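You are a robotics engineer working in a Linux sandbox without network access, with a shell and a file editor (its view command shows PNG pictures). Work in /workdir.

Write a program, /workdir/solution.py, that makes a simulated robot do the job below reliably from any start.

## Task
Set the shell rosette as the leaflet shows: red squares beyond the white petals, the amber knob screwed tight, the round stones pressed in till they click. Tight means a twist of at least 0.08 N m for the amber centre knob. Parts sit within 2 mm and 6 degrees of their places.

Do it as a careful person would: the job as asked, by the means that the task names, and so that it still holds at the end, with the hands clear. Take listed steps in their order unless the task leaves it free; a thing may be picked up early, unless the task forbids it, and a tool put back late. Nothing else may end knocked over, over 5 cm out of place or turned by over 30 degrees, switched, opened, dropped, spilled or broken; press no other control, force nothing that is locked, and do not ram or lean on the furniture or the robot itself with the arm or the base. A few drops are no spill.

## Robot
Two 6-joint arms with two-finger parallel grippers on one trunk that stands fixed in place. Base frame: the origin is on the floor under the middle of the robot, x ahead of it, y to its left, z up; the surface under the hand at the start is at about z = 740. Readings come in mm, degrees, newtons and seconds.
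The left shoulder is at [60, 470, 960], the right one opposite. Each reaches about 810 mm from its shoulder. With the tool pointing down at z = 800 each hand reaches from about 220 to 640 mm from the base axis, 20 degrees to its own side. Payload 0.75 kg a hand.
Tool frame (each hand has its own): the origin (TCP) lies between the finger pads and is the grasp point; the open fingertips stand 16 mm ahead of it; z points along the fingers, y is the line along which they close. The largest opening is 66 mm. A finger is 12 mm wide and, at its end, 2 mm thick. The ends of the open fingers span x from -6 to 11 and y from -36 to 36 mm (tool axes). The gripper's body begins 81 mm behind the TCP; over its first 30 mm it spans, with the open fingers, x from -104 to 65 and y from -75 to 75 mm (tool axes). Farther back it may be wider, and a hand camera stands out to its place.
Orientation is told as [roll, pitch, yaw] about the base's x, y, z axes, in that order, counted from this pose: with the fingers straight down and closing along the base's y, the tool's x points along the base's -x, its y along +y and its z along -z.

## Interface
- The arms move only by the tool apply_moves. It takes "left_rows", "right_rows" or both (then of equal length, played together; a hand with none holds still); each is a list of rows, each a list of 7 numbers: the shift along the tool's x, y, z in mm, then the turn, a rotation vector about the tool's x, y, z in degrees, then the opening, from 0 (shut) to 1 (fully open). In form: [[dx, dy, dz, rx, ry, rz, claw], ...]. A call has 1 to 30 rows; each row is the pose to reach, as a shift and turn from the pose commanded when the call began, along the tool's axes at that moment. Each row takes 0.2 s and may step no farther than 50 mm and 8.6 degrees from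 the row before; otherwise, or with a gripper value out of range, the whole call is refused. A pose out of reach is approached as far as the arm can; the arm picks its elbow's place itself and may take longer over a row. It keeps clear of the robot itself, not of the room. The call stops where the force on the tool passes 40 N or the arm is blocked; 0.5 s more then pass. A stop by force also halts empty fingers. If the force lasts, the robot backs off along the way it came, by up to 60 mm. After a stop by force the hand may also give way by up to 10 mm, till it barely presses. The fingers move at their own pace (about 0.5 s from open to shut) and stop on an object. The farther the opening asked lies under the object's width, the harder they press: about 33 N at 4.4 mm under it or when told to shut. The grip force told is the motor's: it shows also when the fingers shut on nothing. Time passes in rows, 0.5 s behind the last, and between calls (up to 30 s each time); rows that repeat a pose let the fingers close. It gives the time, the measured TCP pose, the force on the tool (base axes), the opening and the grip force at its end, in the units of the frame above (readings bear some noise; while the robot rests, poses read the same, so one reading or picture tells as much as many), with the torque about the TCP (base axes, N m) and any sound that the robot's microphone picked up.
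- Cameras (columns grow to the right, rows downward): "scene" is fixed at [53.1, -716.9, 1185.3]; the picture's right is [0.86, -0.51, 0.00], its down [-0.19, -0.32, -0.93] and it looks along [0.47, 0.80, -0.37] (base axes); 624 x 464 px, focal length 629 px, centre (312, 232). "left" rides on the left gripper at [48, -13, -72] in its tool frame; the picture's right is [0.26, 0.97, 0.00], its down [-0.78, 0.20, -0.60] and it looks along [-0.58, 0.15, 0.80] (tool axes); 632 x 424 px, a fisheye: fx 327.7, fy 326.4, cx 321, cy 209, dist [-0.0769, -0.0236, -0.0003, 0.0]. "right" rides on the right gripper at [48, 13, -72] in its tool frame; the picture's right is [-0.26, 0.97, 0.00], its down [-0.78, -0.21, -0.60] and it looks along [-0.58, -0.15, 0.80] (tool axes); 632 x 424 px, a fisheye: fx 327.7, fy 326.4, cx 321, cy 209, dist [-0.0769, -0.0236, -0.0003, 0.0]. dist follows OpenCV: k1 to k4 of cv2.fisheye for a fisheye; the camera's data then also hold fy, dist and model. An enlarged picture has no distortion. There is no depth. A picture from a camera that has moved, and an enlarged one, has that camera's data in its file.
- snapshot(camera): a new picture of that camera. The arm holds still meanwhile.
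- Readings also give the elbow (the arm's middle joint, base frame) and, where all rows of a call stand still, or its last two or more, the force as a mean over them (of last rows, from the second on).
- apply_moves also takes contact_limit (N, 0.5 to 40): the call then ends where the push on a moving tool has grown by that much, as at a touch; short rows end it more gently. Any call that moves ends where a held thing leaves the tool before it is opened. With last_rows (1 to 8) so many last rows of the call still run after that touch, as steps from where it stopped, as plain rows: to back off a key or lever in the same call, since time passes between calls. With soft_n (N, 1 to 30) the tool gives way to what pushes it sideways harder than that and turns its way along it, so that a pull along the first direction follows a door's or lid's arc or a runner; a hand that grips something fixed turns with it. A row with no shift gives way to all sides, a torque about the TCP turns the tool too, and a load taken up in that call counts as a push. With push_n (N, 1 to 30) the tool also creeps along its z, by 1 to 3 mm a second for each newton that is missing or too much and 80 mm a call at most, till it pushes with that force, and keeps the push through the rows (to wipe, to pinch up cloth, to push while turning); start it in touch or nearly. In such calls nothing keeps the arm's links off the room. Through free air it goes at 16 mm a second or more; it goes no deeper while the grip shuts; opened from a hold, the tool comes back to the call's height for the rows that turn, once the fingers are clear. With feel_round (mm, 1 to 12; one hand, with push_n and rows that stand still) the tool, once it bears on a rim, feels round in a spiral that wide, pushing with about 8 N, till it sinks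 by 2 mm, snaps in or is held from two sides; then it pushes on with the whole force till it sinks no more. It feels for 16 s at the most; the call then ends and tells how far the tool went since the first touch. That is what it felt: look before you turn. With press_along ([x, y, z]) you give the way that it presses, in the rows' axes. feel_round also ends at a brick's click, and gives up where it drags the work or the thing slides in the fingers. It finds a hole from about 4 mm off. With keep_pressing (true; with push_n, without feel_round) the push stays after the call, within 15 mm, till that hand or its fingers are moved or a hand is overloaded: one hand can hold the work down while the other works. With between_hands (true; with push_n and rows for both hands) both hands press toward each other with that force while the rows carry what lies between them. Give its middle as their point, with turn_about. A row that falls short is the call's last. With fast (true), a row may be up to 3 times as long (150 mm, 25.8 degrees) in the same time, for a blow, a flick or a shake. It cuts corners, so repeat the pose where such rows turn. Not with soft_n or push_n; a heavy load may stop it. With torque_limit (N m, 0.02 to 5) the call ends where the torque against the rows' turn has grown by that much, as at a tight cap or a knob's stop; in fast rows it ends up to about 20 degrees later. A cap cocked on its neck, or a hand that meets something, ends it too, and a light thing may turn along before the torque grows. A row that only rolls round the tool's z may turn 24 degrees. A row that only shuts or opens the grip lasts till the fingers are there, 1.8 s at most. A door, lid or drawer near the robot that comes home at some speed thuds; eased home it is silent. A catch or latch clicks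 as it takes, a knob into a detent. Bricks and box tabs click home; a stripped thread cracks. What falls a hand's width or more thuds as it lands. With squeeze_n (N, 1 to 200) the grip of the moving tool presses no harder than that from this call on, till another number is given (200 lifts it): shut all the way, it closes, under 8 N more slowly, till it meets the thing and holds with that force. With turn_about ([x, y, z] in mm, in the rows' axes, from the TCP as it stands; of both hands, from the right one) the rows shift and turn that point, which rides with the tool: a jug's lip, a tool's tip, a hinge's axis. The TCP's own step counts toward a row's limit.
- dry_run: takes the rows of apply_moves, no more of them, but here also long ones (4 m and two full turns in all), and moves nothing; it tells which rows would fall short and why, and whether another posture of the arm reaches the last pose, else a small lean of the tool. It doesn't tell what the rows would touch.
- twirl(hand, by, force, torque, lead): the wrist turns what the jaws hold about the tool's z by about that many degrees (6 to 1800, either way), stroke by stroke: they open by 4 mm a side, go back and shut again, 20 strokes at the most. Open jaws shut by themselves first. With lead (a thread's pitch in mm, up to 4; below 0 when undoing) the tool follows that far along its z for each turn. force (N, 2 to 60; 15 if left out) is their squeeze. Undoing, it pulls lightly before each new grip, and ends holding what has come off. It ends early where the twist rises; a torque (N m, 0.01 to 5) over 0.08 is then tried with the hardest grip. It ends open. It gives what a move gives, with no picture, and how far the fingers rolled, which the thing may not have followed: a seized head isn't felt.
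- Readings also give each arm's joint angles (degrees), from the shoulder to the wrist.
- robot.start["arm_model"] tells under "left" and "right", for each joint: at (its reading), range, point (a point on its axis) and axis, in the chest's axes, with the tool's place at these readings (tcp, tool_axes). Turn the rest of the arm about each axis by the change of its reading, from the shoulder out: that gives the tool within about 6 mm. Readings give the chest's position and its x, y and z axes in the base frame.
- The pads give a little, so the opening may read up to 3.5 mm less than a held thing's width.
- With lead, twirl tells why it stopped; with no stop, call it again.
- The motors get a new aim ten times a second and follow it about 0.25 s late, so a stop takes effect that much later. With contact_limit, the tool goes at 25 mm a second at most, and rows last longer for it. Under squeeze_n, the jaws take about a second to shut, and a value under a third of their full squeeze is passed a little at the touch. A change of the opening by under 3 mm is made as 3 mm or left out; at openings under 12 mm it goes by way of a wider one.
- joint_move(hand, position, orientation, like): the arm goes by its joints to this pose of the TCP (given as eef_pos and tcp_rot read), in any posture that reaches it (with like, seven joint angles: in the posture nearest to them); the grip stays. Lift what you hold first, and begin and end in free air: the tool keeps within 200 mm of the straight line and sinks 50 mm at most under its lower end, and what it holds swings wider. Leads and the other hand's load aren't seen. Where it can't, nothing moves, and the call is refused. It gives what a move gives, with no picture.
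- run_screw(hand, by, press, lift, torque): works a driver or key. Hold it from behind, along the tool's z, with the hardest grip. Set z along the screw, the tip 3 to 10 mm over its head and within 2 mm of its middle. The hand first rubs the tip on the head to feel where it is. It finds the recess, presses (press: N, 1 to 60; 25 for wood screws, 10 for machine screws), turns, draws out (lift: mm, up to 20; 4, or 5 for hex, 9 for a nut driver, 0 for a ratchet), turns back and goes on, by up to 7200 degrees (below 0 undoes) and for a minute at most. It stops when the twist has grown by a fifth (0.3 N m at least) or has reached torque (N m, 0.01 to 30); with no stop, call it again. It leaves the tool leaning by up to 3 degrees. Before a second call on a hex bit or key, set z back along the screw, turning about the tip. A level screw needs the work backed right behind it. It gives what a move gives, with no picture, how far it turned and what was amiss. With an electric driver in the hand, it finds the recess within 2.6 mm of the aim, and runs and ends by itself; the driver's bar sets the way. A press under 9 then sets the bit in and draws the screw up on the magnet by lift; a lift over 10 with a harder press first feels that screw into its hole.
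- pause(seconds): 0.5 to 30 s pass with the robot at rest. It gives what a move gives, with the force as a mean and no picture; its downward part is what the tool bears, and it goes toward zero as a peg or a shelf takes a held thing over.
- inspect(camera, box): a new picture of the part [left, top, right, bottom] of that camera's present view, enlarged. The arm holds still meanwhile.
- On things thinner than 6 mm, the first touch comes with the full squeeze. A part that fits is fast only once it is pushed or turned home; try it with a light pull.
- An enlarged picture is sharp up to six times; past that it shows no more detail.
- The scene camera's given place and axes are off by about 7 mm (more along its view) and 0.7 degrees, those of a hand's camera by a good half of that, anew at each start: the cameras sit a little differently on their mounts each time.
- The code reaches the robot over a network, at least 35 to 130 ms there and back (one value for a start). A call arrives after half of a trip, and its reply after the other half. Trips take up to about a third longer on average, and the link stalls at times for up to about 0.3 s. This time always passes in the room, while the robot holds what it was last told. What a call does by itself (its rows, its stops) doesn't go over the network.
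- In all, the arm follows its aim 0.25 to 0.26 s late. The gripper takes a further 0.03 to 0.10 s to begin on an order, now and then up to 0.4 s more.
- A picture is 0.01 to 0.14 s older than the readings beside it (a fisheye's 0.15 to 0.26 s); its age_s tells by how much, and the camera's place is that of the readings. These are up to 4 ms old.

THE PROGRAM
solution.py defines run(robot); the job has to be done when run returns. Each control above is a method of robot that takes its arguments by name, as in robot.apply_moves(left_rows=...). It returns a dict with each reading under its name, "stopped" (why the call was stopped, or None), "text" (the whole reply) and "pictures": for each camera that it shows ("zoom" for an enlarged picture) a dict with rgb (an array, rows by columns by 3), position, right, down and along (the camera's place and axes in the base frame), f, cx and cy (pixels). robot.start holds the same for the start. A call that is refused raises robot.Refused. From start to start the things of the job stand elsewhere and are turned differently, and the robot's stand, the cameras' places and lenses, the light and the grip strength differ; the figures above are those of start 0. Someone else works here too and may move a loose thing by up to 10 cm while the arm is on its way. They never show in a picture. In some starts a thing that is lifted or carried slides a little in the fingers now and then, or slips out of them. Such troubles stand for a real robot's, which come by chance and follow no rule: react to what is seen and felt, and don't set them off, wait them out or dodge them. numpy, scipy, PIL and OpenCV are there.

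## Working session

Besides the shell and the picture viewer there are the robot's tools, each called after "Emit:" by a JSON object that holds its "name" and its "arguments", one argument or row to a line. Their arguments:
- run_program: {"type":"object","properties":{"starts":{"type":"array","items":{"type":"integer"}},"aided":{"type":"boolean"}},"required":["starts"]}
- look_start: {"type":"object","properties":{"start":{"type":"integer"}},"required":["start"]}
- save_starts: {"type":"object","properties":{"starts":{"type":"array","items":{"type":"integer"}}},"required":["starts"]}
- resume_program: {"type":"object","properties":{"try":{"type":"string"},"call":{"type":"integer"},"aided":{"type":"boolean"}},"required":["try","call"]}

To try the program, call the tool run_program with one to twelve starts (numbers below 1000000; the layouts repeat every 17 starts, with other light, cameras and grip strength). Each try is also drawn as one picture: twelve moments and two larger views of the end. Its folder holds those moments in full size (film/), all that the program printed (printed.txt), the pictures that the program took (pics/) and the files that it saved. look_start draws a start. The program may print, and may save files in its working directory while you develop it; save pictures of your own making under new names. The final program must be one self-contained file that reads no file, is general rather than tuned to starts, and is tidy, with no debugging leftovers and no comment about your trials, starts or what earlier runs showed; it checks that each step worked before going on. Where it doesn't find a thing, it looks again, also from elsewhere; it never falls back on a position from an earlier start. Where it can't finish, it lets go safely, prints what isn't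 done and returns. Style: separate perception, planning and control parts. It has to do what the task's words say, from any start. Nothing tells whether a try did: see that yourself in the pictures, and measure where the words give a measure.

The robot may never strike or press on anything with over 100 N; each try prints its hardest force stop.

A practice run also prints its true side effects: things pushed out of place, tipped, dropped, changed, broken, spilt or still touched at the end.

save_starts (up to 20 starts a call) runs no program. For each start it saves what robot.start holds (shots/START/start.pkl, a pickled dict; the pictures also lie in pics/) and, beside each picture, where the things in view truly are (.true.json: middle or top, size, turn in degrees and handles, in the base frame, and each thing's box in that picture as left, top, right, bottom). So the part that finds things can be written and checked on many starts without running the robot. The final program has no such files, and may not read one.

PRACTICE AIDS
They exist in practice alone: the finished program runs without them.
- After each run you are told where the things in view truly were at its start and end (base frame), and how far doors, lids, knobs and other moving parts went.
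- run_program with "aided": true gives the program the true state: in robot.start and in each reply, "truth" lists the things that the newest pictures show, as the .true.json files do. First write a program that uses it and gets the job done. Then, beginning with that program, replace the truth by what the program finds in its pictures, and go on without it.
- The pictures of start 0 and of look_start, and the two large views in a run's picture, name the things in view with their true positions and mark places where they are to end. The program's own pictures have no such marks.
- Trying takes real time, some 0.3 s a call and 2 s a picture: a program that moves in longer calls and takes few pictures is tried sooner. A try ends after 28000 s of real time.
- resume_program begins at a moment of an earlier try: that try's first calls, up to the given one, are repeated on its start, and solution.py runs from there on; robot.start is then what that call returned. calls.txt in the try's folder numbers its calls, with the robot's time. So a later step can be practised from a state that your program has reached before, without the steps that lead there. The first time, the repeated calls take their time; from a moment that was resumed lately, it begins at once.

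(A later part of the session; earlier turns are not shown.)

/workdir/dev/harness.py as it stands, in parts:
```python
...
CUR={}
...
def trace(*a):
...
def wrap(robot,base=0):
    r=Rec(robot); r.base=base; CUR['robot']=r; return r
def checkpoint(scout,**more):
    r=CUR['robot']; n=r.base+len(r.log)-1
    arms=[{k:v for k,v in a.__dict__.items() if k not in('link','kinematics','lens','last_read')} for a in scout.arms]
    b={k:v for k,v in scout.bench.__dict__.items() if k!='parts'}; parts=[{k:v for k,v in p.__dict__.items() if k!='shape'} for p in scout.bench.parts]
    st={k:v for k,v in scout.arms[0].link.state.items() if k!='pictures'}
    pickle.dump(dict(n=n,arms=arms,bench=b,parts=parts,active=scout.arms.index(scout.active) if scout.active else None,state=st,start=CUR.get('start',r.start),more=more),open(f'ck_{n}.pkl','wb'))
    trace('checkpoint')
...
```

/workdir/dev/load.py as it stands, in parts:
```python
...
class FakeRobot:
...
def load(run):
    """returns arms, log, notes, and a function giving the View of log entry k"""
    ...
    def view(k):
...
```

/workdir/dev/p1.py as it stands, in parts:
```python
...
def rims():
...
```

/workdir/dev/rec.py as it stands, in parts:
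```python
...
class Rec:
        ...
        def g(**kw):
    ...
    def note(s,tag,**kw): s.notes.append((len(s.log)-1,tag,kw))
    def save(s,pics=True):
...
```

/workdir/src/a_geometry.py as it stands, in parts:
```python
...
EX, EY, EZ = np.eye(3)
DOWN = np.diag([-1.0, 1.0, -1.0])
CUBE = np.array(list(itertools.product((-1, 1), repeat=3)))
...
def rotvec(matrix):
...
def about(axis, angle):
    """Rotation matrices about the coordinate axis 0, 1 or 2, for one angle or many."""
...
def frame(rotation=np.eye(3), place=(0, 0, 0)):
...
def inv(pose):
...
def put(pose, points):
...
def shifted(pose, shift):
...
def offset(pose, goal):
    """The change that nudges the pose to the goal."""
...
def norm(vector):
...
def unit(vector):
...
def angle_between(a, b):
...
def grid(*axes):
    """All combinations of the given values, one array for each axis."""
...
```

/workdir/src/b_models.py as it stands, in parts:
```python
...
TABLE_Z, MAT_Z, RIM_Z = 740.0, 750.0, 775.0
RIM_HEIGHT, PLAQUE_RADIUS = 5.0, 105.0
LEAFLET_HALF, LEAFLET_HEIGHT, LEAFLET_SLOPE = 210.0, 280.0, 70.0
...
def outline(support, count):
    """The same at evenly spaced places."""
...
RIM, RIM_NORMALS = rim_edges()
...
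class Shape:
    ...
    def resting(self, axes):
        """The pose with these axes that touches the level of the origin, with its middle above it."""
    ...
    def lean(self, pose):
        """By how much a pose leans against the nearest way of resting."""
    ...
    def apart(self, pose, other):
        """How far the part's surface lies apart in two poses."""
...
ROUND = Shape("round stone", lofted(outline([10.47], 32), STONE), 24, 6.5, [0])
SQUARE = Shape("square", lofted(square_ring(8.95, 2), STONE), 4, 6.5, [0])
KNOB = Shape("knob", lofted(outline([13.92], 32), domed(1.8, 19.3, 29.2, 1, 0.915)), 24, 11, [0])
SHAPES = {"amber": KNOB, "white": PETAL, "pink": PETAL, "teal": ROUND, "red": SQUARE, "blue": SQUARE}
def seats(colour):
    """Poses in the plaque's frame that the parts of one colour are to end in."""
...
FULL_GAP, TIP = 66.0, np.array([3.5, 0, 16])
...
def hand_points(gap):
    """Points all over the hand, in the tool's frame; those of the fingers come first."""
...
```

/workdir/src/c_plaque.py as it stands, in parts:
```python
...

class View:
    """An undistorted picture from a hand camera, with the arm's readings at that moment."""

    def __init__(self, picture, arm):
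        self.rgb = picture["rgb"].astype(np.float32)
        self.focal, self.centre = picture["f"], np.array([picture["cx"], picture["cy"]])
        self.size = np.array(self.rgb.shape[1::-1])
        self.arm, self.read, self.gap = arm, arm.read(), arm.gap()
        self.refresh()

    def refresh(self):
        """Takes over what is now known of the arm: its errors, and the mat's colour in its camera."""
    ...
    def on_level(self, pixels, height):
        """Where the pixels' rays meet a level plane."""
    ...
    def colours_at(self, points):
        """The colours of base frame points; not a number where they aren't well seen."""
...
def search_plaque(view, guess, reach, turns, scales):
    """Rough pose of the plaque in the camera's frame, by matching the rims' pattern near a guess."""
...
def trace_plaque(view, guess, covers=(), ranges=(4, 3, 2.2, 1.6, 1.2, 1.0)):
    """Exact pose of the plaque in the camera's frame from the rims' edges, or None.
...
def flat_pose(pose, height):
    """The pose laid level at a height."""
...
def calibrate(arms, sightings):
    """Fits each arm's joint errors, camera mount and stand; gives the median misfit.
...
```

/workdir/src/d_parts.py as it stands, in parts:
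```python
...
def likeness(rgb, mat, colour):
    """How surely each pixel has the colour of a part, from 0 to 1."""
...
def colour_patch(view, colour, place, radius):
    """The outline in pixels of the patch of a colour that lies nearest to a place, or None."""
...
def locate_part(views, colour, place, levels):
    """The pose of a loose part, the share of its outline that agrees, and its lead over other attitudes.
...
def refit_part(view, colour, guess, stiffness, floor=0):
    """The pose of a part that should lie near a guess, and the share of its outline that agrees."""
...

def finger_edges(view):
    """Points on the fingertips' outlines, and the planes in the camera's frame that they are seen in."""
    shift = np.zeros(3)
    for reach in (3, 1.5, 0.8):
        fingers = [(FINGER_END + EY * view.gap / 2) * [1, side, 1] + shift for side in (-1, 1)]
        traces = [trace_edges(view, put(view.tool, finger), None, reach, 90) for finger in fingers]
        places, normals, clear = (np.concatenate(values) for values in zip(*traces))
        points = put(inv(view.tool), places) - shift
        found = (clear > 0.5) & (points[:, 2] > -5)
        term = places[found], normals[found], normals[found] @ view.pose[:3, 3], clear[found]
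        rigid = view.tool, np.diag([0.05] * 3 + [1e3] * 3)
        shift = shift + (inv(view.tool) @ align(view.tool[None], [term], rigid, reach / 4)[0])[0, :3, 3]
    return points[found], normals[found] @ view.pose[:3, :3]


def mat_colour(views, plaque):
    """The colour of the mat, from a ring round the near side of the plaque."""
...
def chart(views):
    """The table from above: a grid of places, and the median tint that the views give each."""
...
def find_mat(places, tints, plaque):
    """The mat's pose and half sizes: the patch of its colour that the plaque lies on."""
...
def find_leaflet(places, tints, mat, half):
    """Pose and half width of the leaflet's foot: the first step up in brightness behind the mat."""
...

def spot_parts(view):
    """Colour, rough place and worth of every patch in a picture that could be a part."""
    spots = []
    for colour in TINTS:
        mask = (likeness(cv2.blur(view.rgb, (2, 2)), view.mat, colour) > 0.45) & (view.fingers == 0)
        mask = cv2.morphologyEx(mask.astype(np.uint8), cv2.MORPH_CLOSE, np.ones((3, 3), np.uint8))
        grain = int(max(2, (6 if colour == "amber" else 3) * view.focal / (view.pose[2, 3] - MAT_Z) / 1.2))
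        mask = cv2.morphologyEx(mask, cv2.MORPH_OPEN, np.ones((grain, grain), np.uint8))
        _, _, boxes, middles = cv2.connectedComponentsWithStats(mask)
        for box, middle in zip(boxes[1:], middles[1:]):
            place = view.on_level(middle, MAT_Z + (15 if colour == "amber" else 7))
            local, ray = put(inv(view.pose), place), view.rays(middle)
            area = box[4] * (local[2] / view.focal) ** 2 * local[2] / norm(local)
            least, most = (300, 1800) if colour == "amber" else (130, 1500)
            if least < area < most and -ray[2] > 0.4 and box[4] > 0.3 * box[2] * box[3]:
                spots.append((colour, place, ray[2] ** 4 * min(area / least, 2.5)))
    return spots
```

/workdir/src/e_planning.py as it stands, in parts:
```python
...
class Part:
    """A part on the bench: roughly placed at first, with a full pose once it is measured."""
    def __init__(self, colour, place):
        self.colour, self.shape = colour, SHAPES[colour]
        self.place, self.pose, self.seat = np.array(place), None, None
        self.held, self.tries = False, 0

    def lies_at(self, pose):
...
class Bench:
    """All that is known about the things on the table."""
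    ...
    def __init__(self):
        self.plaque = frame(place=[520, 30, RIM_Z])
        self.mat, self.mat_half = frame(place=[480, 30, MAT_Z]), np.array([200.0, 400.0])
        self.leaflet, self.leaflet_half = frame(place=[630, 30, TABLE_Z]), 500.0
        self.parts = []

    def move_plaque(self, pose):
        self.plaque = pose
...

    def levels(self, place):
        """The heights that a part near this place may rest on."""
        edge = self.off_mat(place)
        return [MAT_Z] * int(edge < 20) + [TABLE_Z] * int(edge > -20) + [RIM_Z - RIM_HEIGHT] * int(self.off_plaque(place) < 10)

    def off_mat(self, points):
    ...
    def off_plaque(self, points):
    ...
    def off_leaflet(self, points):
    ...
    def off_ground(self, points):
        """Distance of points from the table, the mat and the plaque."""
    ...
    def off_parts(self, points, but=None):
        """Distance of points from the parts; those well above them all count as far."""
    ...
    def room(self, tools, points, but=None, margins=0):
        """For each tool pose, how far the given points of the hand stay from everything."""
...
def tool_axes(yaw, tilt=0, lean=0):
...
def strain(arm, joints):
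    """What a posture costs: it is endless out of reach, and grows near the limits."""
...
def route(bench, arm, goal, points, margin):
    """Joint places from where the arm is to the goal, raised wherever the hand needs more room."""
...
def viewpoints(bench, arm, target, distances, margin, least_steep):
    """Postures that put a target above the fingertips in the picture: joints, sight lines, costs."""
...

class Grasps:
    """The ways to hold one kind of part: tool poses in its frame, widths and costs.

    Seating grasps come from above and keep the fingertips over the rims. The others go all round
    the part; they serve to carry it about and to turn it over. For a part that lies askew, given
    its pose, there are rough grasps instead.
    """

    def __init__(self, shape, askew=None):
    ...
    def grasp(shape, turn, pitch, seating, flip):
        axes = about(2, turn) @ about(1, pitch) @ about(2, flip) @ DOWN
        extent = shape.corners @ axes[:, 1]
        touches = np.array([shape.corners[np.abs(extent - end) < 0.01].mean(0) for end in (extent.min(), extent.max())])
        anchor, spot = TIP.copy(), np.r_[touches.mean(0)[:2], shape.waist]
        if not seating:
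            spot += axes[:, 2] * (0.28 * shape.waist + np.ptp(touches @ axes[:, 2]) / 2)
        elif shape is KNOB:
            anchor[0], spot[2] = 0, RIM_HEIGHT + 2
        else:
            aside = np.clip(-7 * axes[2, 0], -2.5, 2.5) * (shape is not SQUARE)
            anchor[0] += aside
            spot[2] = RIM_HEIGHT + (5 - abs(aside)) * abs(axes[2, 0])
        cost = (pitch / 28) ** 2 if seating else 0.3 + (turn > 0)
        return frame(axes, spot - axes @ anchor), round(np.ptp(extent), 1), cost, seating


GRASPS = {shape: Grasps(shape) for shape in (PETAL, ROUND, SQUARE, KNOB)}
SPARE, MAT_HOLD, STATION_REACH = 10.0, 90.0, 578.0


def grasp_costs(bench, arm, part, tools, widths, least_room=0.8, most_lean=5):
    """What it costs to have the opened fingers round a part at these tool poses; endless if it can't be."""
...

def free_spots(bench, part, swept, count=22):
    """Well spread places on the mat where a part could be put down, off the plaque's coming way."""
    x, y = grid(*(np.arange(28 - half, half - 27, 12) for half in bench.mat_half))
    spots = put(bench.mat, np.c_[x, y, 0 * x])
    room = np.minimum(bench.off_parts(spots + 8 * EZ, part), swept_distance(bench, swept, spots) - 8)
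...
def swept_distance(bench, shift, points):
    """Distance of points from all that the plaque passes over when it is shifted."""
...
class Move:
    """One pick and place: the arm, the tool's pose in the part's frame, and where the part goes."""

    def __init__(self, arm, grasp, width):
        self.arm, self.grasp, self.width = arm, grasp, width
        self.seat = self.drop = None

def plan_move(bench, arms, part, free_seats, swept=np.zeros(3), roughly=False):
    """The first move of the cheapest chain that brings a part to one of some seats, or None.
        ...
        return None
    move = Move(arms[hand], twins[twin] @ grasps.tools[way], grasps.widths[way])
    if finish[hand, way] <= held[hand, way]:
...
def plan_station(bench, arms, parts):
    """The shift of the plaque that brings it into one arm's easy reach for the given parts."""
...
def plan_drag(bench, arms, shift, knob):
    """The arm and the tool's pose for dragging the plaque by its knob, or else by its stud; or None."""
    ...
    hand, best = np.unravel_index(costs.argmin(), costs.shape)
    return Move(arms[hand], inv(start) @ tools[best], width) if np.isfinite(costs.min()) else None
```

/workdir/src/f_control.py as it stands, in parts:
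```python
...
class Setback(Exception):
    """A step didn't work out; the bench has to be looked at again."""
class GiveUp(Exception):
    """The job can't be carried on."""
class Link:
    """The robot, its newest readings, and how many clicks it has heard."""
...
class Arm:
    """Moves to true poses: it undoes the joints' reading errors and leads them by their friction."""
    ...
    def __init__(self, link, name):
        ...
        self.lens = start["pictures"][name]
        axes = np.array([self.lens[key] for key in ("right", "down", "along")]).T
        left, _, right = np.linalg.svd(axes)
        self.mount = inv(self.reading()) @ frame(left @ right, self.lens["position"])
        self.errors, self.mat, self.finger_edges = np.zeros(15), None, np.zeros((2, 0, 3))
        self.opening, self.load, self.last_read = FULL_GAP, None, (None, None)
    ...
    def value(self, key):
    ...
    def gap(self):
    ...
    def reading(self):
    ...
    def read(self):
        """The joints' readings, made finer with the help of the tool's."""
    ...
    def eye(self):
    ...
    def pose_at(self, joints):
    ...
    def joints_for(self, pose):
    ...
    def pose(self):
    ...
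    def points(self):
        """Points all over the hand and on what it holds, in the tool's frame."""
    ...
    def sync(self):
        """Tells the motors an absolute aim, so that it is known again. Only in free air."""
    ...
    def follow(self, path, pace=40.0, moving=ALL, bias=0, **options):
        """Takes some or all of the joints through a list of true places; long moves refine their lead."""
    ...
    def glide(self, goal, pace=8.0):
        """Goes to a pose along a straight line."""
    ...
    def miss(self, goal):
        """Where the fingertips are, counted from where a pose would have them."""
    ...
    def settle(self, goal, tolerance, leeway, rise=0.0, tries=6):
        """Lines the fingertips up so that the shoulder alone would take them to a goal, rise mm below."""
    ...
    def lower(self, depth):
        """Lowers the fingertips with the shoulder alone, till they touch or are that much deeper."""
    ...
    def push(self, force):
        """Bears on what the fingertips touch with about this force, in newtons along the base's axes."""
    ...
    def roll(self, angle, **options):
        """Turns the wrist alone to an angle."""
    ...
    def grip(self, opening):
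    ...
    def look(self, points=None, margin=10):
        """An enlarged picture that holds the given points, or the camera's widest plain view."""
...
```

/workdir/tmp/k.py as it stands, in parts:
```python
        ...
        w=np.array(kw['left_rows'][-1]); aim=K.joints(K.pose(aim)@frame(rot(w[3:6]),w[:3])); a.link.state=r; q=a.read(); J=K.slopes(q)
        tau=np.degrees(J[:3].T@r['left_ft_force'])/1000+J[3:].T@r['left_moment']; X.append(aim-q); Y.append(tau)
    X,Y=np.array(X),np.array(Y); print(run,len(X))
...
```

```bash
cd /workdir; python3 - <<'E'
p='src/c_plaque.py'; s=open(p).read()
s=s.replace('''class View:
    """An undistorted picture from a hand camera, with the arm's readings at that moment."""
''','''def camera_pose(picture):
    """The pose that the robot's readings give a picture's camera."""
    left, _, right = np.linalg.svd(np.array([picture[key] for key in ("right", "down", "along")]).T)
    return frame(left @ right, picture["position"])


class View:
    """An undistorted picture from a hand camera, with the arm's readings at that moment."""
''').replace('''        self.arm, self.read, self.gap = arm, arm.read(), arm.gap()
''','''        self.arm, self.gap = arm, arm.gap()
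        self.read = arm.kinematics.joints(camera_pose(picture) @ inv(arm.mount))
''')
open(p,'w').write(s)
p='src/f_control.py'; s=open(p).read()
s=s.replace('''        axes = np.array([self.lens[key] for key in ("right", "down", "along")]).T
        left, _, right = np.linalg.svd(axes)
        self.mount = inv(self.reading()) @ frame(left @ right, self.lens["position"])
''','''        self.mount = inv(self.reading()) @ camera_pose(self.lens)
''')
open(p,'w').write(s)
p='src/d_parts.py'; s=open(p).read()
s=s.replace('''def spot_parts(view):
    """Colour, rough place and worth of every patch in a picture that could be a part."""''','''def spot_parts(view, plaque):
    """Colour, rough place and worth of every patch in a picture that could be a part."""''')
s=s.replace('''            place = view.on_level(middle, MAT_Z + (15 if colour == "amber" else 7))
''','''            place = view.on_level(middle, RIM_Z + SHAPES[colour].middle[2] - 2)
            if norm((place - plaque[:3, 3])[:2]) > PLAQUE_RADIUS:
                place = view.on_level(middle, MAT_Z + SHAPES[colour].middle[2] + 1)
''')
open(p,'w').write(s)
p='src/e_planning.py'; s=open(p).read()
s=s.replace('''    """One pick and place: the arm, the tool's pose in the part's frame, and where the part goes."""

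    def __init__(self, arm, grasp, width):
        self.arm, self.grasp, self.width = arm, grasp, width
''','''    """One pick and place: the arm, the tool's pose in the part's frame, and where the part goes."""

    def __init__(self, arm, part, grasp, width):
        self.arm, self.part, self.grasp, self.width = arm, part, grasp, width
''').replace("move = Move(arms[hand], twins[twin]","move = Move(arms[hand], part, twins[twin]").replace("Move(arms[hand], inv(start)","Move(arms[hand], knob, inv(start)")
s=s.replace('''    def levels(self, place):''','''    def loose(self, *colours):
        """The known parts that aren't set yet, of the given colours or of any."""
        return [part for part in self.parts if part.seat is None and part.colour in (colours or SHAPES)]

    def free_seats(self, colour):
        taken = [part.seat[:3, 3] for part in self.parts if part.seat is not None]
        return [seat for seat in seats(colour) if all(norm(seat[:3, 3] - place) > 5 for place in taken)]

    def levels(self, place):''')
s=s.replace("        self.held, self.tries = False, 0\n","        self.held, self.fast, self.tries = False, False, 0\n")
s+='''

def plan_press(bench, arms, part):
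    """The arm and the tool's pose for pressing on a set part's top with the shut fingertips, or None."""
    yaw, tilt = grid(np.arange(0, 360, 15), np.arange(-35, 36, 2.5))
    axes = tool_axes(yaw, tilt)
    anchors = TIP + np.clip(-12 * axes[:, 2, :1], -4, 4) * EX
    tools = frame(axes, put(part.pose, part.shape.height * EZ) - (axes @ anchors[..., None])[..., 0])
    blocked = np.where(bench.room(tools, hand_points(0), part) > 2, 0, np.inf)
    costs = []
    for arm in arms:
        joints = arm.joints_for(tools)
        costs.append(strain(arm, joints) + (tilt / 14) ** 2 + norm(joints - arm.joints()) / 150 + blocked)
    hand, best = np.unravel_index(np.argmin(costs), np.shape(costs))
    return Move(arms[hand], part, inv(part.pose) @ tools[best], 0) if np.isfinite(np.min(costs)) else None


def plan_drop(bench, move):
    """The tool's pose for putting a held part down on a free spot, as level as it is now; or None."""
    arm, part = move.arm, move.part
    spots = free_spots(bench, part, np.zeros(3))
    lying = part.shape.resting((arm.pose() @ inv(move.grasp))[:3, :3])
    tools = frame(about(2, np.arange(0, 360, 15)), spots[:, None]) @ lying @ move.grasp
    costs = grasp_costs(bench, arm, part, tools, move.width, -3, 30) + norm(tools[..., :3, 3] - arm.pose()[:3, 3]) / 200
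    return tools[np.unravel_index(costs.argmin(), costs.shape)] if np.isfinite(costs).any() else None
'''
open(p,'w').write(s)
E
```

```text
(no output)
```

```bash
cd /workdir; cat > src/g_scout.py <<'E'
from f_control import *
# ======================================================================================
# Looking about: moves made for the sake of a picture
# ======================================================================================


class Scout:
    """Carries the hand cameras about and keeps the picture of the bench up to date."""

    def __init__(self, arms, bench):
        self.arms, self.bench = arms, bench
        self.active = None

    def travel(self, arm, joints, margin):
        """Takes an arm to a posture, after the other one has made room; False if it was stopped."""
        if self.active not in (arm, None):
            self.park(self.active)
        self.active = arm
        for pace in (40, 20):
            if not arm.synced and self.bench.room(arm.pose(), arm.points()) > 10:
                arm.sync()
            if arm.follow(route(self.bench, arm, joints, arm.points(), margin), pace if arm.load is None else 20):
                return True
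            if arm.load is not None:
                break
            arm.glide(shifted(arm.pose(), 25 * EZ))
        return False

    def park(self, arm):
        self.active = arm
        home = frame(tool_axes(-10 * arm.side), [290, 480 * arm.side, 930])
        self.travel(arm, arm.joints_for(home), 50)
        self.active = None

    def nearest_arm(self, place):
        return min(self.arms, key=lambda arm: norm(place - arm.kinematics.shoulder) - 60 * (arm is self.active))

    def face(self, arm, target, distances, margin, wish=lambda joints, lines: 6 * lines[:, 2], least_steep=0.5):
        """Goes to the best viewpoint on a target; wish(joints, lines) adds to their costs."""
        joints, lines, costs = viewpoints(self.bench, arm, target, distances, margin, least_steep)
        if not len(joints):
            return False
        if arm.load is None:
            arm.opening = FULL_GAP
        return self.travel(arm, joints[np.argmin(costs + wish(joints, lines))], min(margin, 60))

    def trace_rims(self, view, guess, extra=()):
        """The plaque's pose in a camera's frame, near a guess, or None. Extra parts may hide some rims."""
        bodies = [put(part.seat, part.shape.corners) for part in self.bench.parts if part.seat is not None]
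        covers = [put(guess, np.c_[body[:, :2], np.maximum(body[:, 2], 0)]) for body in bodies]
        local = trace_plaque(view, guess, covers + [put(inv(view.pose), body) for body in extra])
        upright = local is not None and angle_between((view.pose @ local)[:3, 2], EZ) < (4 if self.bench.charted else 12)
        return local if upright else None

    def sight_plaque(self, arm, sure, extra=()):
        """A picture of the plaque from where the arm is, and its pose in that camera (or None)."""
        guess = self.bench.plaque
        if sure:
            view = arm.look(put(guess, RIM), 20)
            local = self.trace_rims(view, inv(view.pose) @ guess, extra)
            if local is not None:
                return view, local
        view = arm.look()
        scales = (1,) if sure or self.bench.charted else (0.9, 0.95, 1, 1.05, 1.1)
        for reach in (40, 140):
            local = search_plaque(view, inv(view.pose) @ guess, reach, range(-30, 30, 3), scales)
            if local is not None:
                rough = view.pose @ local
                close = arm.look(put(rough, RIM), 25)
                local = search_plaque(close, inv(close.pose) @ rough, 15, (-2, 0, 2), (0.97, 1, 1.03))
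                local = None if local is None else self.trace_rims(close, local, extra)
                if local is not None:
                    return close, local
        return view, None

    def calibrate_arms(self):
        """Looks at the plaque from many sides with each arm, and fits the arms' errors to that."""
        sightings, views, bench = [], [], self.bench
        for arm in self.arms:
            arm.sync()
            self.park(arm)
        for arm in self.arms:
            visited, own = [], []

            def wish(joints, lines):
                novelty = np.min([norm((joints - q) * [3, 2, 2, 1.5, 1.5, 0.6]) for q in visited or [999]], 0)
                return -novelty / 15 if own else 8 * lines[:, 2] - np.minimum(novelty, 80) / 15

            while len(own) < 10 and len(visited) < 20:
                distances, margin = ([170, 220], 50) if own else ([280], 90)
                self.face(arm, bench.plaque[:3, 3], distances, margin, wish, 0.65)
                visited.append(arm.joints())
                view, local = self.sight_plaque(arm, len(own) >= 2)
                if local is not None:
                    own.append(view)
                    sightings.append((arm, view.read, local))
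                    calibrate(self.arms, sightings)
                    view.refresh()
                    bench.plaque = flat_pose(view.pose @ local, RIM_Z)
            if len(own) < 5:
                raise GiveUp(f"the {arm.name} hand's camera doesn't find the plaque")
            for view in own:
                view.refresh()
            arm.mat = mat_colour(own, bench.plaque)
            edges = []
            self.face(arm, bench.plaque[:3, 3] + [-90, 140 * arm.side, -25], [170], 40, lambda _, lines: lines[:, 2])
            for gap in (12, 40, FULL_GAP):
                arm.grip(gap)
                edges.append(finger_edges(arm.look(put(arm.pose(), [[0, y * (gap / 2 + 8), 5] for y in (-1, 1)]))))
            arm.finger_edges = [np.vstack(values) for values in zip(*edges)]
            misfit = calibrate(self.arms, sightings)
            trace("calibrated", arm.name, len(own), len(visited), misfit, arm.errors)
            for x, y in (-170, 50), (-130, 240), (40, 280):
                if self.face(arm, np.r_[bench.plaque[:2, 3] + [x, y * arm.side], MAT_Z], [270], 70):
                    views.append(arm.look())
            views += own
        for view in views:
            view.refresh()
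        bench.plaque = flat_pose(own[-1].pose @ sightings[-1][2], RIM_Z)
        return views

    def survey(self):
        """Calibrates the arms, and finds the plaque, the mat, the leaflet and the parts."""
        views, bench = self.calibrate_arms(), self.bench
        places, tints = chart(views)
        bench.mat, bench.mat_half = find_mat(places, tints, bench.plaque)
        bench.leaflet, bench.leaflet_half = find_leaflet(places, tints, bench.mat, bench.mat_half)
        bench.home, bench.charted = bench.plaque[:3, 3].copy(), True
        self.take_stock([view for view in views if view.focal < 300], False)

    def take_stock(self, views, on_plaque=True):
        """Adds the parts that these pictures show and that aren't known yet."""
        bench, groups = self.bench, []
        spots = [spot for view in views for spot in spot_parts(view, bench.plaque)]
        for colour, place, worth in sorted(spots, key=lambda spot: -spot[2]):
            known = [part for part in bench.parts + bench.phantoms if part.colour == colour]
            if (bench.off_leaflet(place) < 0 or bench.off_mat(place) > 160 or not on_plaque and bench.off_plaque(place) < 0
                    or any(norm(part.place - place) < 20 for part in known)):
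                continue
            group = next((g for g in groups if g[0].colour == colour and norm(g[0].place - place) < 22), None)
            if group is None:
                groups.append([Part(colour, place), worth])
            else:
                group[1] += worth
        for part, _ in sorted(groups, key=lambda group: -group[1]):
            if len(bench.loose(part.colour)) < len(bench.free_seats(part.colour)):
                bench.parts.append(part)
                trace("stock", part.colour, part.place, _)

    def search(self, colour):
        """Looks all over the bench for a missing part, first where it was lost."""
        bench = self.bench
        lost = bench.lost.get(colour, bench.plaque[:3, 3])
        x, y = grid([-150, 0, 130], [-320, -160, 0, 160, 320])
        spots = sorted(put(bench.mat, np.c_[x, y, 0 * x]), key=lambda spot: norm(spot - lost))
        for spot in [lost, *spots]:
            arm = self.nearest_arm(spot)
            if self.face(arm, spot, [230, 270], 60):
                self.take_stock([arm.look()])
            if bench.loose(colour):
                return
        bench.phantoms = []
        raise Setback(f"a {colour} {SHAPES[colour].name} is nowhere to be seen")

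    def check_plaque(self, view, extra=()):
        """The plaque's pose as one picture has it; the bench is brought up to date."""
        guess = inv(view.pose) @ self.bench.plaque
        local = self.trace_rims(view, guess, extra)
        if local is None:
            guess = search_plaque(view, guess, 16, range(-12, 13, 3), (1,))
            local = None if guess is None else self.trace_rims(view, guess, extra)
        if local is None:
            raise Setback("the plaque isn't where it was seen")
        trace("plaque", offset(self.bench.plaque, view.pose @ local))
        self.bench.move_plaque(flat_pose(view.pose @ local, RIM_Z))
        return view.pose @ local

    def find_plaque(self, arm):
        """Looks for the plaque from above, wherever it may have got to; gives the picture and its pose there."""
        bench, used = self.bench, []

        def wish(joints, lines):
            return 5 * lines[:, 2] - np.minimum(np.min([norm(joints - q) for q in used or [999]], 0), 60) / 15

        for distance in (190, 240, 280, 280):
            self.face(arm, bench.plaque[:3, 3], [distance], distance / 4, wish)
            used.append(arm.joints())
            view, local = self.sight_plaque(arm, len(used) == 1)
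            if local is not None:
                seen = max(view.pose @ local @ frame(about(2, np.array([0, 60, -60, 120, -120, 180]))),
                           key=lambda pose: sum(shows_colour(view, part.colour, pose @ part.seat)
                                                for part in bench.parts if part.seat is not None))
                pose = flat_pose(seen, RIM_Z)
                trace("found plaque", offset(bench.plaque, pose))
                if norm((pose - bench.plaque)[:3, 3]) > 15:
                    bench.home += (pose - bench.plaque)[:3, 3]
                bench.move_plaque(pose)
                return view, seen
        raise Setback("the plaque is nowhere to be seen")

    def measure(self, part):
        """Finds out from close by how a loose part lies; False if that doesn't come clear."""
        bench, arm = self.bench, self.nearest_arm(part.place)
        part.pose, views, used = None, [], []

        def wish(joints, lines):
            slant = np.abs(angle_between(lines, -EZ) - 38) / 6
            novelty = np.min([angle_between(lines, line) for line in used] or [90], 0)
            before = np.array([part.place - share * lines for share in (25, 45, 70)])
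            clear = np.minimum(bench.off_ground(before), bench.off_parts(before, part)).min(0)
            return slant - np.minimum(novelty, 60) / 12 + 3 * (clear < 8) + part.tries * np.sin(part.tries * joints[:, 5])

        for _ in range(4):
            if not self.face(arm, part.place, [135, 170], 14, wish):
                break
            views.insert(0, arm.look(part.place + CUBE * (part.shape.radius + 4), 4))
            used.append(unit(part.place - views[0].pose[:3, 3]))
            patch = colour_patch(views[0], part.colour, part.place, 35)
            if patch is None:
                trace("measure: no patch")
                if len(views) == 1 and len(used) > 1:
                    bench.lose(part)
                    raise Setback(f"a {part.colour} {part.shape.name} isn't where it was seen")
                views = []
                continue
            pose, share, lead = locate_part(views[:3], part.colour, part.place, bench.levels(part.place))
            trace("measure", part.colour, len(views), share, lead, *(() if pose is None else (pose[:3, 3], pose[2, :3], part.shape.lean(pose))))
            if share < 0.45:
                part.place = views[0].on_level(patch.mean(0), part.place[2])
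                views = views[:int(share > 0.3)]
                continue
            part.place = put(pose, part.shape.middle)
            if len(views) > 2 or lead > 0.12 and (len(views) > 1 or part.shape.lean(pose) < 4):
                part.lies_at(pose)
                return True
        return False
E
cat > src/h_hands.py <<'E'
from g_scout import *
# ======================================================================================
# Handling: picking, putting down, seating, screwing, pressing and dragging
# ======================================================================================


class Hands:
    """Carries out single moves, and checks each of them."""

    HOVER, STROKE, TIGHT = 24.0, 156.0, 0.19

    def __init__(self, scout):
        self.scout, self.bench = scout, scout.bench

    def hover(self, arm, tool):
        """Goes to a place just above a tool pose."""
        goal = shifted(tool, self.HOVER * EZ)
        if arm.load is None:
            arm.opening = FULL_GAP
        if not self.scout.travel(arm, arm.joints_for(goal), 16) or norm(arm.miss(goal)) > 15:
            raise Setback("the arm was stopped on its way")

    def rise(self, arm):
        return arm.glide(shifted(arm.pose(), self.HOVER * EZ))

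    def close_on(self, arm, tool, width, spare=SPARE):
        """Comes down round a thing and grips it."""
        arm.opening = width + spare
        arm.glide(shifted(tool, 12 * EZ))
        arm.settle(shifted(tool, 12 * EZ), 1.8, 6, tries=2)
        arm.settle(tool, 0.9, 1.4)
        if norm(arm.miss(tool)) > 3.5:
            raise Setback("the fingers don't get down round their aim")
        arm.grip(0)
        trace("shut", arm.gap(), width, arm.miss(tool))
        if not max(width - 5.5, 1.5) < arm.gap() < width + 2.5:
            raise Setback("the fingers didn't close as they should")

    def let_go(self, arm, spare=SPARE):
        """Opens the fingers a little, and takes them clear."""
        arm.grip(arm.gap() + 1.5 + spare)
        if arm.load is not None:
            arm.load.part.held, arm.load = False, None
        self.rise(arm)

    def pick(self, move):
        arm, part = move.arm, move.part
        self.hover(arm, part.pose @ move.grasp)
        view = arm.look(part.place + CUBE * part.shape.radius, 4)
        pose, share = refit_part(view, part.colour, part.pose, np.diag([0.02, 0.02, 0.3, 4, 4, 0.02]))
        trace("pick refit", offset(part.pose, pose), share)
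        if share < 0.35 or part.shape.apart(part.pose, pose) > 6:
            raise Setback(f"a {part.colour} {part.shape.name} doesn't lie as it was seen")
        part.lies_at(frame(part.pose[:3, :3], pose[:3, 3]) if part.shape.folds > 4 else pose)
        self.close_on(arm, part.pose @ move.grasp, move.width)
        move.grasp = inv(part.pose) @ arm.pose()
        move.grasp[:3, 3] += move.grasp[:3, 1] * centring(part.shape, move.grasp)
        arm.load, part.held = move, True
        if not self.rise(arm):
            raise Setback(f"a {part.colour} {part.shape.name} slipped from the fingers")

    def look_at_load(self, move, points=np.zeros((0, 3))):
        """A picture of the held part, and the part's corners; its place in the fingers is brought up to date."""
        arm, part = move.arm, move.part
        view = arm.look(np.vstack([put(arm.pose() @ inv(move.grasp), part.shape.corners), points]), 12)
        guess, axes = view.tool @ inv(move.grasp), np.kron(np.eye(2), view.tool[:3, :3])
        pose, share = refit_part(view, part.colour, guess, axes @ np.diag([0.02, 0.5, 0.05, 2, 0.01, 1]) @ axes.T)
        if part.shape.folds > 4:
            pose = pose @ frame(about(2, rotvec(inv(pose) @ guess)[2]))
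        trace("in hand", axes.T @ offset(guess, pose), share)
        if share > 0.35:
            move.grasp = inv(pose) @ view.tool
        elif move.seat is not None:
            raise Setback(f"a {part.colour} {part.shape.name} sits badly in the fingers")
        return view, put(pose, part.shape.corners)

    def put_down(self, move):
        arm, part = move.arm, move.part
        self.hover(arm, move.drop)
        self.look_at_load(move)
        lowest = min(put(move.drop @ inv(move.grasp), part.shape.corners)[:, 2].min(),
                     put(move.drop, hand_points(move.width))[:, 2].min())
        tool = shifted(move.drop, (MAT_Z - lowest) * EZ)
        arm.glide(shifted(tool, 4 * EZ), 6)
        for _ in range(2):
            if arm.miss(tool)[2] > 1.2:
                arm.lower(arm.miss(tool)[2] + 1)
        trace("down", arm.miss(tool))
        part.place, part.pose = put(arm.pose() @ inv(move.grasp), part.shape.middle), None
        self.let_go(arm)

    def insert(self, move):
        """Brings the held part into its setting, or the knob on its stud, and keeps hold of it."""
        arm, part, bench = move.arm, move.part, self.bench
        entry = STUD_HEIGHT if part.shape is KNOB else RIM_HEIGHT
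        for _ in range(3):
            self.hover(arm, bench.plaque @ move.seat @ move.grasp)
            view, body = self.look_at_load(move, put(bench.plaque @ move.seat, CUBE * [42, 42, 0]))
            plaque = self.scout.check_plaque(view, [body])
            tool = frame((bench.plaque @ move.seat)[:3, :3], (plaque @ move.seat)[:3, 3]) @ move.grasp
            if not np.isfinite(grasp_costs(bench, arm, part, tool[None], move.width - 4, -3.5, 8)[0]):
                raise Setback(f"a {part.colour} {part.shape.name} can't be set as it is held")
            arm.glide(shifted(tool, (entry + 5) * EZ))
            arm.settle(shifted(tool, (entry - 1.5) * EZ), 0.6, 3, rise=5.5)
            arm.lower(arm.miss(tool)[2] - entry + RIM_HEIGHT + 2)
            trace("lowered", arm.miss(tool), arm.value("ft_force"))
            if arm.miss(tool)[2] > entry - 2.5:
                arm.push(np.r_[np.clip(-2 * arm.miss(tool)[:2], -3, 3), -6])
                trace("pushed", arm.miss(tool), arm.value("ft_force"))
            if arm.gap() < move.width - 6:
                raise Setback(f"a {part.colour} {part.shape.name} slipped from the fingers")
            if arm.miss(tool)[2] < entry - 1.2:
                return
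            self.rise(arm)
        raise Setback(f"a {part.colour} {part.shape.name} doesn't go in")

    def set_stone(self, move):
        arm, part = move.arm, move.part
        self.insert(move)
        part.seat = move.seat
        part.lies_at(self.bench.plaque @ part.seat)
        self.let_go(arm, SPARE - 4)
        arm.grip(FULL_GAP)
        self.check_stone(part, arm.look(put(part.pose, CUBE * [42, 42, 8]), 4))

    def check_stone(self, part, view):
        """Makes sure that a stone sits in its setting; one that doesn't counts as loose again."""
        if not sits_well(view, part.colour, self.scout.check_plaque(view) @ part.seat):
            part.seat, part.pose, part.fast = None, None, False
            raise Setback(f"a {part.colour} {part.shape.name} doesn't sit in its setting")

    def press(self, move):
        """Presses on a round stone with the shut fingertips, harder and harder till it clicks."""
        arm, part = move.arm, move.part
        self.hover(arm, part.pose @ move.grasp)
        self.check_stone(part, arm.look(put(part.pose, CUBE * [42, 42, 8]), 4))
        tool, clicks = part.pose @ move.grasp, arm.link.clicks
        arm.grip(0)
        arm.glide(shifted(tool, 7 * EZ))
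        arm.settle(tool, 1.0, 3.5, rise=6)
        arm.lower(arm.miss(tool)[2] + 1)
        for force in (14, 21, 27, 33):
            free = arm.push(-force * EZ)
            trace("press", force, arm.miss(tool), arm.value("ft_force"))
            if not free or arm.link.clicks > clicks or norm(arm.miss(tool)[:2]) > 6:
                break
        part.fast = arm.link.clicks > clicks
        arm.push(0 * EZ)
        self.rise(arm)
        if not part.fast:
            raise Setback("a round stone didn't click")

    def start_knob(self, move):
        """Puts the knob on its stud and gives it its first turn."""
        arm, twins = move.arm, move.seat @ KNOB.twins
        rolls = arm.joints_for(self.bench.plaque @ twins @ move.grasp)[:, 5]
        move.seat = twins[np.abs(rolls + self.STROKE - 10).argmin()]
        self.insert(move)
        move.part.seat = move.seat
        move.part.lies_at(self.bench.plaque @ move.seat)
        self.turn_knob(arm, self.STROKE)

    def twist(self, arm):
        """The torque against screwing in, with the wrist's own friction (about 0.05 N m) in it."""
        return arm.value("moment")[2]

    def turn_knob(self, arm, roll):
        """One stroke; bearing down keeps the plaque from turning along. True if the twist has ended it."""
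        arm.push(-8 * EZ)
        for angle in np.linspace(arm.joints()[5], roll, 4)[1:]:
            stiff = not arm.roll(angle, torque_limit=0.15 if roll > 0 else 0.6) or self.twist(arm) > self.TIGHT
            trace("stroke", arm.joints()[5], self.twist(arm) * 1000, arm.gap(), arm.value("ft_force"), arm.value("eef_pos"))
            if stiff:
                break
        arm.push(0 * EZ)
        self.let_go(arm)
        return stiff

    def take_knob(self, arm, knob, roll):
        """Grips the knob on its stud with the wrist at an angle; gives how high it still stands."""
        self.hover(arm, knob_grip(self.bench, arm, roll))
        view = arm.look(put(self.bench.plaque, CUBE * [48, 48, 8]), 4)
        height = knob_height(view, self.scout.check_plaque(view))
        if height is None:
            self.bench.lose(knob)
            raise Setback("the knob doesn't stand on its stud")
        self.close_on(arm, knob_grip(self.bench, arm, roll), KNOB_WIDTH)
        return height

    def tighten(self, arm):
        """Turns the gripped knob on in small steps, and lets go of it under the full twist."""
        arm.push(-10 * EZ)
        start, hits = arm.joints()[5], 0
        for step in range(1, 12):
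            if not arm.roll(start + 3 * step):
                break
            hits += self.twist(arm) > self.TIGHT
            trace("tighten", arm.joints()[5], self.twist(arm) * 1000, arm.gap())
            if hits == 2:
                break
        self.let_go(arm)
        return hits == 2

    def screw(self, arm, knob):
        """Screws the knob down, stroke by stroke, and tightens it."""
        for _ in range(12):
            self.take_knob(arm, knob, -self.STROKE)
            if self.turn_knob(arm, self.STROKE):
                height = self.take_knob(arm, knob, 0)
                if self.tighten(arm):
                    if height < 2.8:
                        knob.fast = True
                        return
                    self.take_knob(arm, knob, self.STROKE)
                    self.turn_knob(arm, -self.STROKE)
        raise Setback("the knob doesn't come tight")

    def drag(self, move, shift):
        """Slides the plaque over the mat, by its knob or its stud."""
        arm, bench = move.arm, self.bench
        self.hover(arm, bench.plaque @ move.grasp)
        self.scout.check_plaque(arm.look(put(bench.plaque, CUBE * [55, 55, 0]), 4))
        tool = bench.plaque @ move.grasp
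        self.close_on(arm, tool, move.width, SPARE - 3)
        before = arm.miss(tool)
        arm.glide(shifted(tool, before * [1, 1, 0] + shift))
        trace("dragged", arm.miss(shifted(tool, shift)), arm.gap(), arm.value("ft_force"))
        bench.move_plaque(shifted(bench.plaque, (arm.miss(tool) - before) * [1, 1, 0]))
        self.let_go(arm, SPARE - 3)
        arm.grip(FULL_GAP)
        self.scout.check_plaque(arm.look(put(bench.plaque, CUBE * [55, 55, 0]), 4))

    def stand_clear(self, arm):
        """After a setback: frees the hand, and puts down what it still holds."""
        move = arm.load
        if move is not None and arm.gap() < move.width - 7:
            move.part.place = put(arm.pose(), TIP)
            move.part.place[2] = MAT_Z
            self.bench.lose(move.part)
            arm.load = move = None
        low = self.bench.room(arm.pose(), arm.points()) < 10
        if move is None:
            if low:
                self.let_go(arm, SPARE - 4)
            return
        if low:
            self.rise(arm)
        self.scout.find_plaque(arm)
        move.seat, move.drop = None, plan_drop(self.bench, move)
        if move.drop is None:
            raise GiveUp("there is no room to put a part down")
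        self.put_down(move)
E
cat > src/i_job.py <<'E'
from h_hands import *
# ======================================================================================
# The job: what comes next
# ======================================================================================


class Job:
    """Works through the leaflet's steps, one move at a time, on what is known of the bench."""

    TEAMS = {"amber": ("amber", "white", "pink"), "white": ("white", "pink"), "pink": ("pink",),
             "teal": ("teal",), "red": ("red", "blue"), "blue": ("blue",)}
    MOST_STEPS, MOST_SETBACKS = 200, 45

    def __init__(self, robot):
        link = Link(robot)
        self.arms, self.bench = [Arm(link, name) for name in ("left", "right")], Bench()
        self.scout = Scout(self.arms, self.bench)
        self.hands = Hands(self.scout)
        self.done = False

    def unfastened(self):
        return [part for part in self.bench.parts if part.seat is not None and part.shape in (KNOB, ROUND) and not part.fast]

    def work(self):
        setbacks, shaken = 0, False
        for _ in range(self.MOST_STEPS):
            try:
                if shaken:
                    self.recover()
                    shaken = False
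                self.step()
            except Setback as setback:
                print(f"Setback: {setback}.")
                trace("SETBACK", setback)
                setbacks, shaken = setbacks + 1, True
            if self.done or setbacks > self.MOST_SETBACKS:
                return

    def recover(self):
        if self.scout.active is not None:
            self.hands.stand_clear(self.scout.active)
        self.scout.find_plaque(self.scout.nearest_arm(self.bench.plaque[:3, 3]))

    def step(self):
        bench = self.bench
        colours = [colour for colour in SHAPES if bench.free_seats(colour)]
        checkpoint(self.scout)
        if self.unfastened():
            self.fasten(self.unfastened()[0])
        elif colours:
            if not bench.loose(colours[0]):
                self.scout.search(colours[0])
            elif self.in_reach(bench.loose(*self.TEAMS[colours[0]])):
                self.carry(min(bench.loose(colours[0]), key=self.effort), bench.free_seats(colours[0]))
        elif norm(bench.home - bench.plaque[:3, 3]) < 20 or not self.slide(bench.home - bench.plaque[:3, 3]):
            self.look_over()

    def effort(self, part):
        """Parts that have given trouble come last, and those lying close to the hand first."""
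        hand = (self.scout.active or self.arms[0]).pose()[:3, 3]
        return 300 * part.tries + norm(part.place - hand)

    def in_reach(self, parts):
        """True if the plaque lies well for these parts; else one move is made to get it there."""
        bench = self.bench
        shift = plan_station(bench, self.arms, parts)
        if not shift.any():
            return True
        trace("station", shift)
        in_the_way = [part for part in bench.loose() if part.tries < 3 and bench.off_plaque(part.place) > 0
                      and swept_distance(bench, shift, part.place) < part.shape.radius + 4]
        if in_the_way:
            self.carry(min(in_the_way, key=self.effort), [], shift)
            return False
        return not self.slide(shift)

    def slide(self, shift):
        """Drags the plaque by a shift, or by as much of it as one arm can; False if none can."""
        knob = next((part for part in self.bench.parts if part.seat is not None and part.shape is KNOB), None)
        for share in (1, 0.8, 0.6, 0.4):
            move = plan_drag(self.bench, self.arms, share * shift, knob)
            if move is not None and share * norm(shift) > 5:
                trace("==== drag", share * shift, move.arm.name, angle_between(move.grasp[:3, 2], -EZ))
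                self.hands.drag(move, share * shift)
                return True
        return False

    def carry(self, part, seats, swept=np.zeros(3)):
        """Takes a part to one of some seats or a stage nearer to it; without seats, out of the way."""
        bench = self.bench
        trace("====", part.colour, part.place, part.tries, len(seats))
        part.tries += 1
        if not self.scout.measure(part):
            if part.tries > 2:
                bench.lose(part)
                bench.phantoms.append(part)
            raise Setback(f"it isn't clear how a {part.colour} {part.shape.name} lies")
        move = plan_move(bench, self.arms, part, seats, swept) if part.tries < 6 else None
        move = move or plan_move(bench, self.arms, part, [], swept, roughly=True)
        if move is None:
            neighbours = [other for other in bench.loose() if other is not part and other.tries <= part.tries
                          and norm(other.place - part.place) < 60]
            if not neighbours:
                raise Setback(f"there is no way to grip a {part.colour} {part.shape.name}")
            return self.carry(min(neighbours, key=lambda other: norm(other.place - part.place)), [])
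        trace("plan", move.arm.name, move.seat is not None, "tilt", angle_between((part.pose @ move.grasp)[:3, 2], -EZ),
              angle_between((move.drop if move.seat is None else bench.plaque @ move.seat @ move.grasp)[:3, 2], -EZ))
        self.hands.pick(move)
        if move.seat is None:
            self.hands.put_down(move)
            part.tries -= 0.75
        elif part.shape is KNOB:
            self.hands.start_knob(move)
        else:
            self.hands.set_stone(move)

    def fasten(self, part):
        """Screws the knob tight, or presses a round stone home."""
        if part.shape is KNOB:
            if self.in_reach([]):
                centre = self.bench.plaque[:3, 3]
                self.hands.screw(min(self.arms, key=lambda arm: norm(centre - arm.kinematics.shoulder)), part)
            return
        move = plan_press(self.bench, self.arms, part)
        if move is not None:
            trace("==== press", move.arm.name, angle_between(move.grasp[:3, 2], -EZ))
            self.hands.press(move)
        elif self.in_reach([]):
            raise Setback("a round stone can't be reached to press it")

    def look_over(self):
        """The last look at the whole rosette; whatever seems amiss is checked from close by."""
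        scout = self.scout
        view, plaque = scout.find_plaque(scout.nearest_arm(self.bench.plaque[:3, 3]))
        for part in self.bench.parts:
            if part.shape is not KNOB and not sits_well(view, part.colour, plaque @ part.seat):
                arm = scout.nearest_arm(part.place)
                scout.face(arm, part.place, [135, 170], 14)
                self.hands.check_stone(part, arm.look(put(part.pose, CUBE * [42, 42, 8]), 4))
        self.done = True

    def finish(self):
        """Lets go, takes the hands clear, and tells what is left to do."""
        for arm in sorted(self.arms, key=lambda arm: arm is not self.scout.active):
            try:
                self.hands.stand_clear(arm)
            except (Setback, GiveUp):
                self.hands.let_go(arm)
            self.scout.park(arm)
        missing = [f"{len(self.bench.free_seats(colour))} {colour} to set" for colour in SHAPES if self.bench.free_seats(colour)]
        missing += [f"a {part.colour} {part.shape.name} to fasten" for part in self.unfastened()]
        print("The rosette is set." if self.done else "Not done: " + (", ".join(missing) or "the last check") + ".")


def run(robot):
    job = Job(robot)
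    try:
        job.scout.survey()
        job.work()
    except (Setback, GiveUp) as reason:
        print(f"Stopping: {reason}.")
    finally:
        job.finish()
E
python3 - <<'E'
p='/workdir/src/b_models.py'; s=open(p).read()
s=s.replace("RIM_HEIGHT, PLAQUE_RADIUS = 5.0, 105.0","RIM_HEIGHT, STUD_HEIGHT, PLAQUE_RADIUS, KNOB_WIDTH = 5.0, 9.0, 105.0, 27.84")
s=s.replace("outline([13.92], 32)","outline([KNOB_WIDTH / 2], 32)")
open(p,'w').write(s)
p='/workdir/src/d_parts.py'; s=open(p).read()
s=s.replace('''def finger_edges(view):''','''def shows_colour(view, colour, pose):
    """Whether a part's colour shows on most of its top, were it at this pose."""
    shape = SHAPES[colour]
    colours = view.colours_at(put(pose, shape.corners[shape.corners[:, 2] > shape.height - 1.5]))
    return np.mean(likeness(np.nan_to_num(colours), view.mat, colour) > 0.4) > 0.4


def sits_well(view, colour, seat):
    """Whether a stone lies level and square in its setting."""
    shape = SHAPES[colour]
    pose, share = refit_part(view, colour, seat, np.diag([0.1, 0.1, 0.1, 0.02, 0.02, 0.02]), seat[2, 3] + 6.5)
    change = offset(seat, pose)
    trace("seat", colour, change, share)
    return (share > 0.3 and norm(change[:2]) < 1.6 and change[2] < 2.8 and norm(change[3:5]) < 5
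            and (shape is ROUND or abs(change[5]) < 5))


def knob_height(view, plaque):
    """How high over the plaque's face the knob stands on the stud; None if it doesn't."""
    guesses = [plaque @ frame(place=(height - RIM_HEIGHT) * EZ) for height in (1, 5.5)]
    stiffness = np.diag([0.3, 0.3, 0.01, 1, 1, 4])
    pose, share = max((refit_part(view, "amber", guess, stiffness, plaque[2, 3]) for guess in guesses), key=lambda fit: fit[1])
    place = (inv(plaque) @ pose)[:3, 3] + RIM_HEIGHT * EZ
    trace("knob", place, share)
    return place[2] if share > 0.3 and norm(place[:2]) < 2.5 else None


def finger_edges(view):''')
open(p,'w').write(s)
p='/workdir/src/e_planning.py'; s=open(p).read()
s=s.replace('''        self.parts = []

    def move_plaque''','''        self.charted, self.home = False, None
        self.parts, self.phantoms, self.lost = [], [], {}

    def lose(self, part):
        """Strikes a part off the list, and notes where to begin looking for it."""
        self.parts.remove(part)
        self.lost[part.colour] = part.place

    def move_plaque''')
s=s.replace("anchor[0], spot[2] = 0, RIM_HEIGHT + 2","anchor[0], spot[2] = KNOB_ASIDE, RIM_HEIGHT + 3")
s=s.replace('''class Grasps:''','''SPARE, KNOB_ASIDE, MAT_HOLD, STATION_REACH = 10.0, 1.0, 90.0, 578.0


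class Grasps:''').replace("SPARE, MAT_HOLD, STATION_REACH = 10.0, 90.0, 578.0\n","")
s=s.replace('''def free_spots(''','''def centring(shape, grasp):
    """How far a part is off the middle between the fingers, which push it there as they close."""
    extent = put(inv(grasp), shape.corners)[:, 1]
    return (extent.max() + extent.min()) / 2


def knob_grip(bench, arm, roll):
    """The upright tool's pose for turning the knob on its stud, with the wrist at a given angle."""
    spot = bench.plaque[:3, 3] + (11 - RIM_HEIGHT) * EZ
    joints = arm.joints_for(frame(DOWN, spot + TIP[2] * EZ))
    axes = arm.pose_at(np.r_[joints[:5], roll])[:3, :3]
    return frame(axes, spot - axes @ [KNOB_ASIDE, 0, TIP[2]])


def free_spots(''')
open(p,'w').write(s)
p='/workdir/dev/harness.py'; s=open(p).read()
s=s[:s.index('def checkpoint')]+'''class _P(pickle.Pickler):
    def persistent_id(s,o):
        n=type(o).__name__
        return ('shape',o.name) if n=='Shape' else ('link',) if n=='Link' else None
def checkpoint(scout,**more):
    r=CUR['robot']; n=r.base+len(r.log)-1; link=scout.arms[0].link
    for a in scout.arms: a.last_read=(None,None)
    os.makedirs('ck',exist_ok=True)
    if not os.path.exists('ck/start.pkl'): pickle.dump(CUR.get('start',r.start),open('ck/start.pkl','wb'))
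    lens=[a.lens for a in scout.arms]
    for a in scout.arms: a.lens=None
    _P(open(f'ck/{n}.pkl','wb')).dump(dict(n=n,scout=scout,state={k:v for k,v in link.state.items() if k!='pictures'},more=more))
    for a,l in zip(scout.arms,lens): a.lens=l
    r.note('cal',errors=[a.errors for a in scout.arms],mat=[a.mat for a in scout.arms],plaque=scout.bench.plaque)
builtins.checkpoint=checkpoint
def unpack(run,n,link,M):
    class U(pickle.Unpickler):
        def persistent_load(s,i): return link if i[0]=='link' else next(v for v in M['SHAPES'].values() if v.name==i[1])
        def find_class(s,m,name): return M[name] if name in M and m[1]=='_' else super().find_class(m,name)
    c=U(open(f'/workdir/runs/{run}/ck/{n}.pkl','rb')).load(); start=pickle.load(open(f'/workdir/runs/{run}/ck/start.pkl','rb'))
    for a in c['scout'].arms: a.lens=start['pictures'][a.name]
    link.state=c['state']; return c,start
def restore(robot,run,n,M):
    r=wrap(robot,n); job=M['Job'].__new__(M['Job']); link=M['Link'](r); c,start=unpack(run,n,link,M)
    r.start=CUR['start']=start; r.log[0]=('start',{},start)
    if 'left_eef_pos' in robot.start: link.state=robot.start
    S=c['scout']; job.scout,job.arms,job.bench,job.hands,job.done=S,S.arms,S.bench,M['Hands'](S),False
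    return r,job
'''
open(p,'w').write(s)
E
cat > dev/full.py <<'E'
import sys; sys.path[:0]=['/workdir/src','/workdir/dev']
from harness import *
import i_job
def run(robot):
    r=wrap(robot); t=time.time()
    try: i_job.run(r)
    finally: r.save(); print('real',round(time.time()-t))
E
cp dev/full.py solution.py; python3 -c "import solution"; df -h /workdir | tail -1; du -sh runs/011_start5/*.pkl runs/011_start5/pics | tail -2
```

```text
/dev/vda        252G  3.0G   79G   4% /
72M	runs/011_start5/log.pkl
31M	runs/011_start5/pics
```

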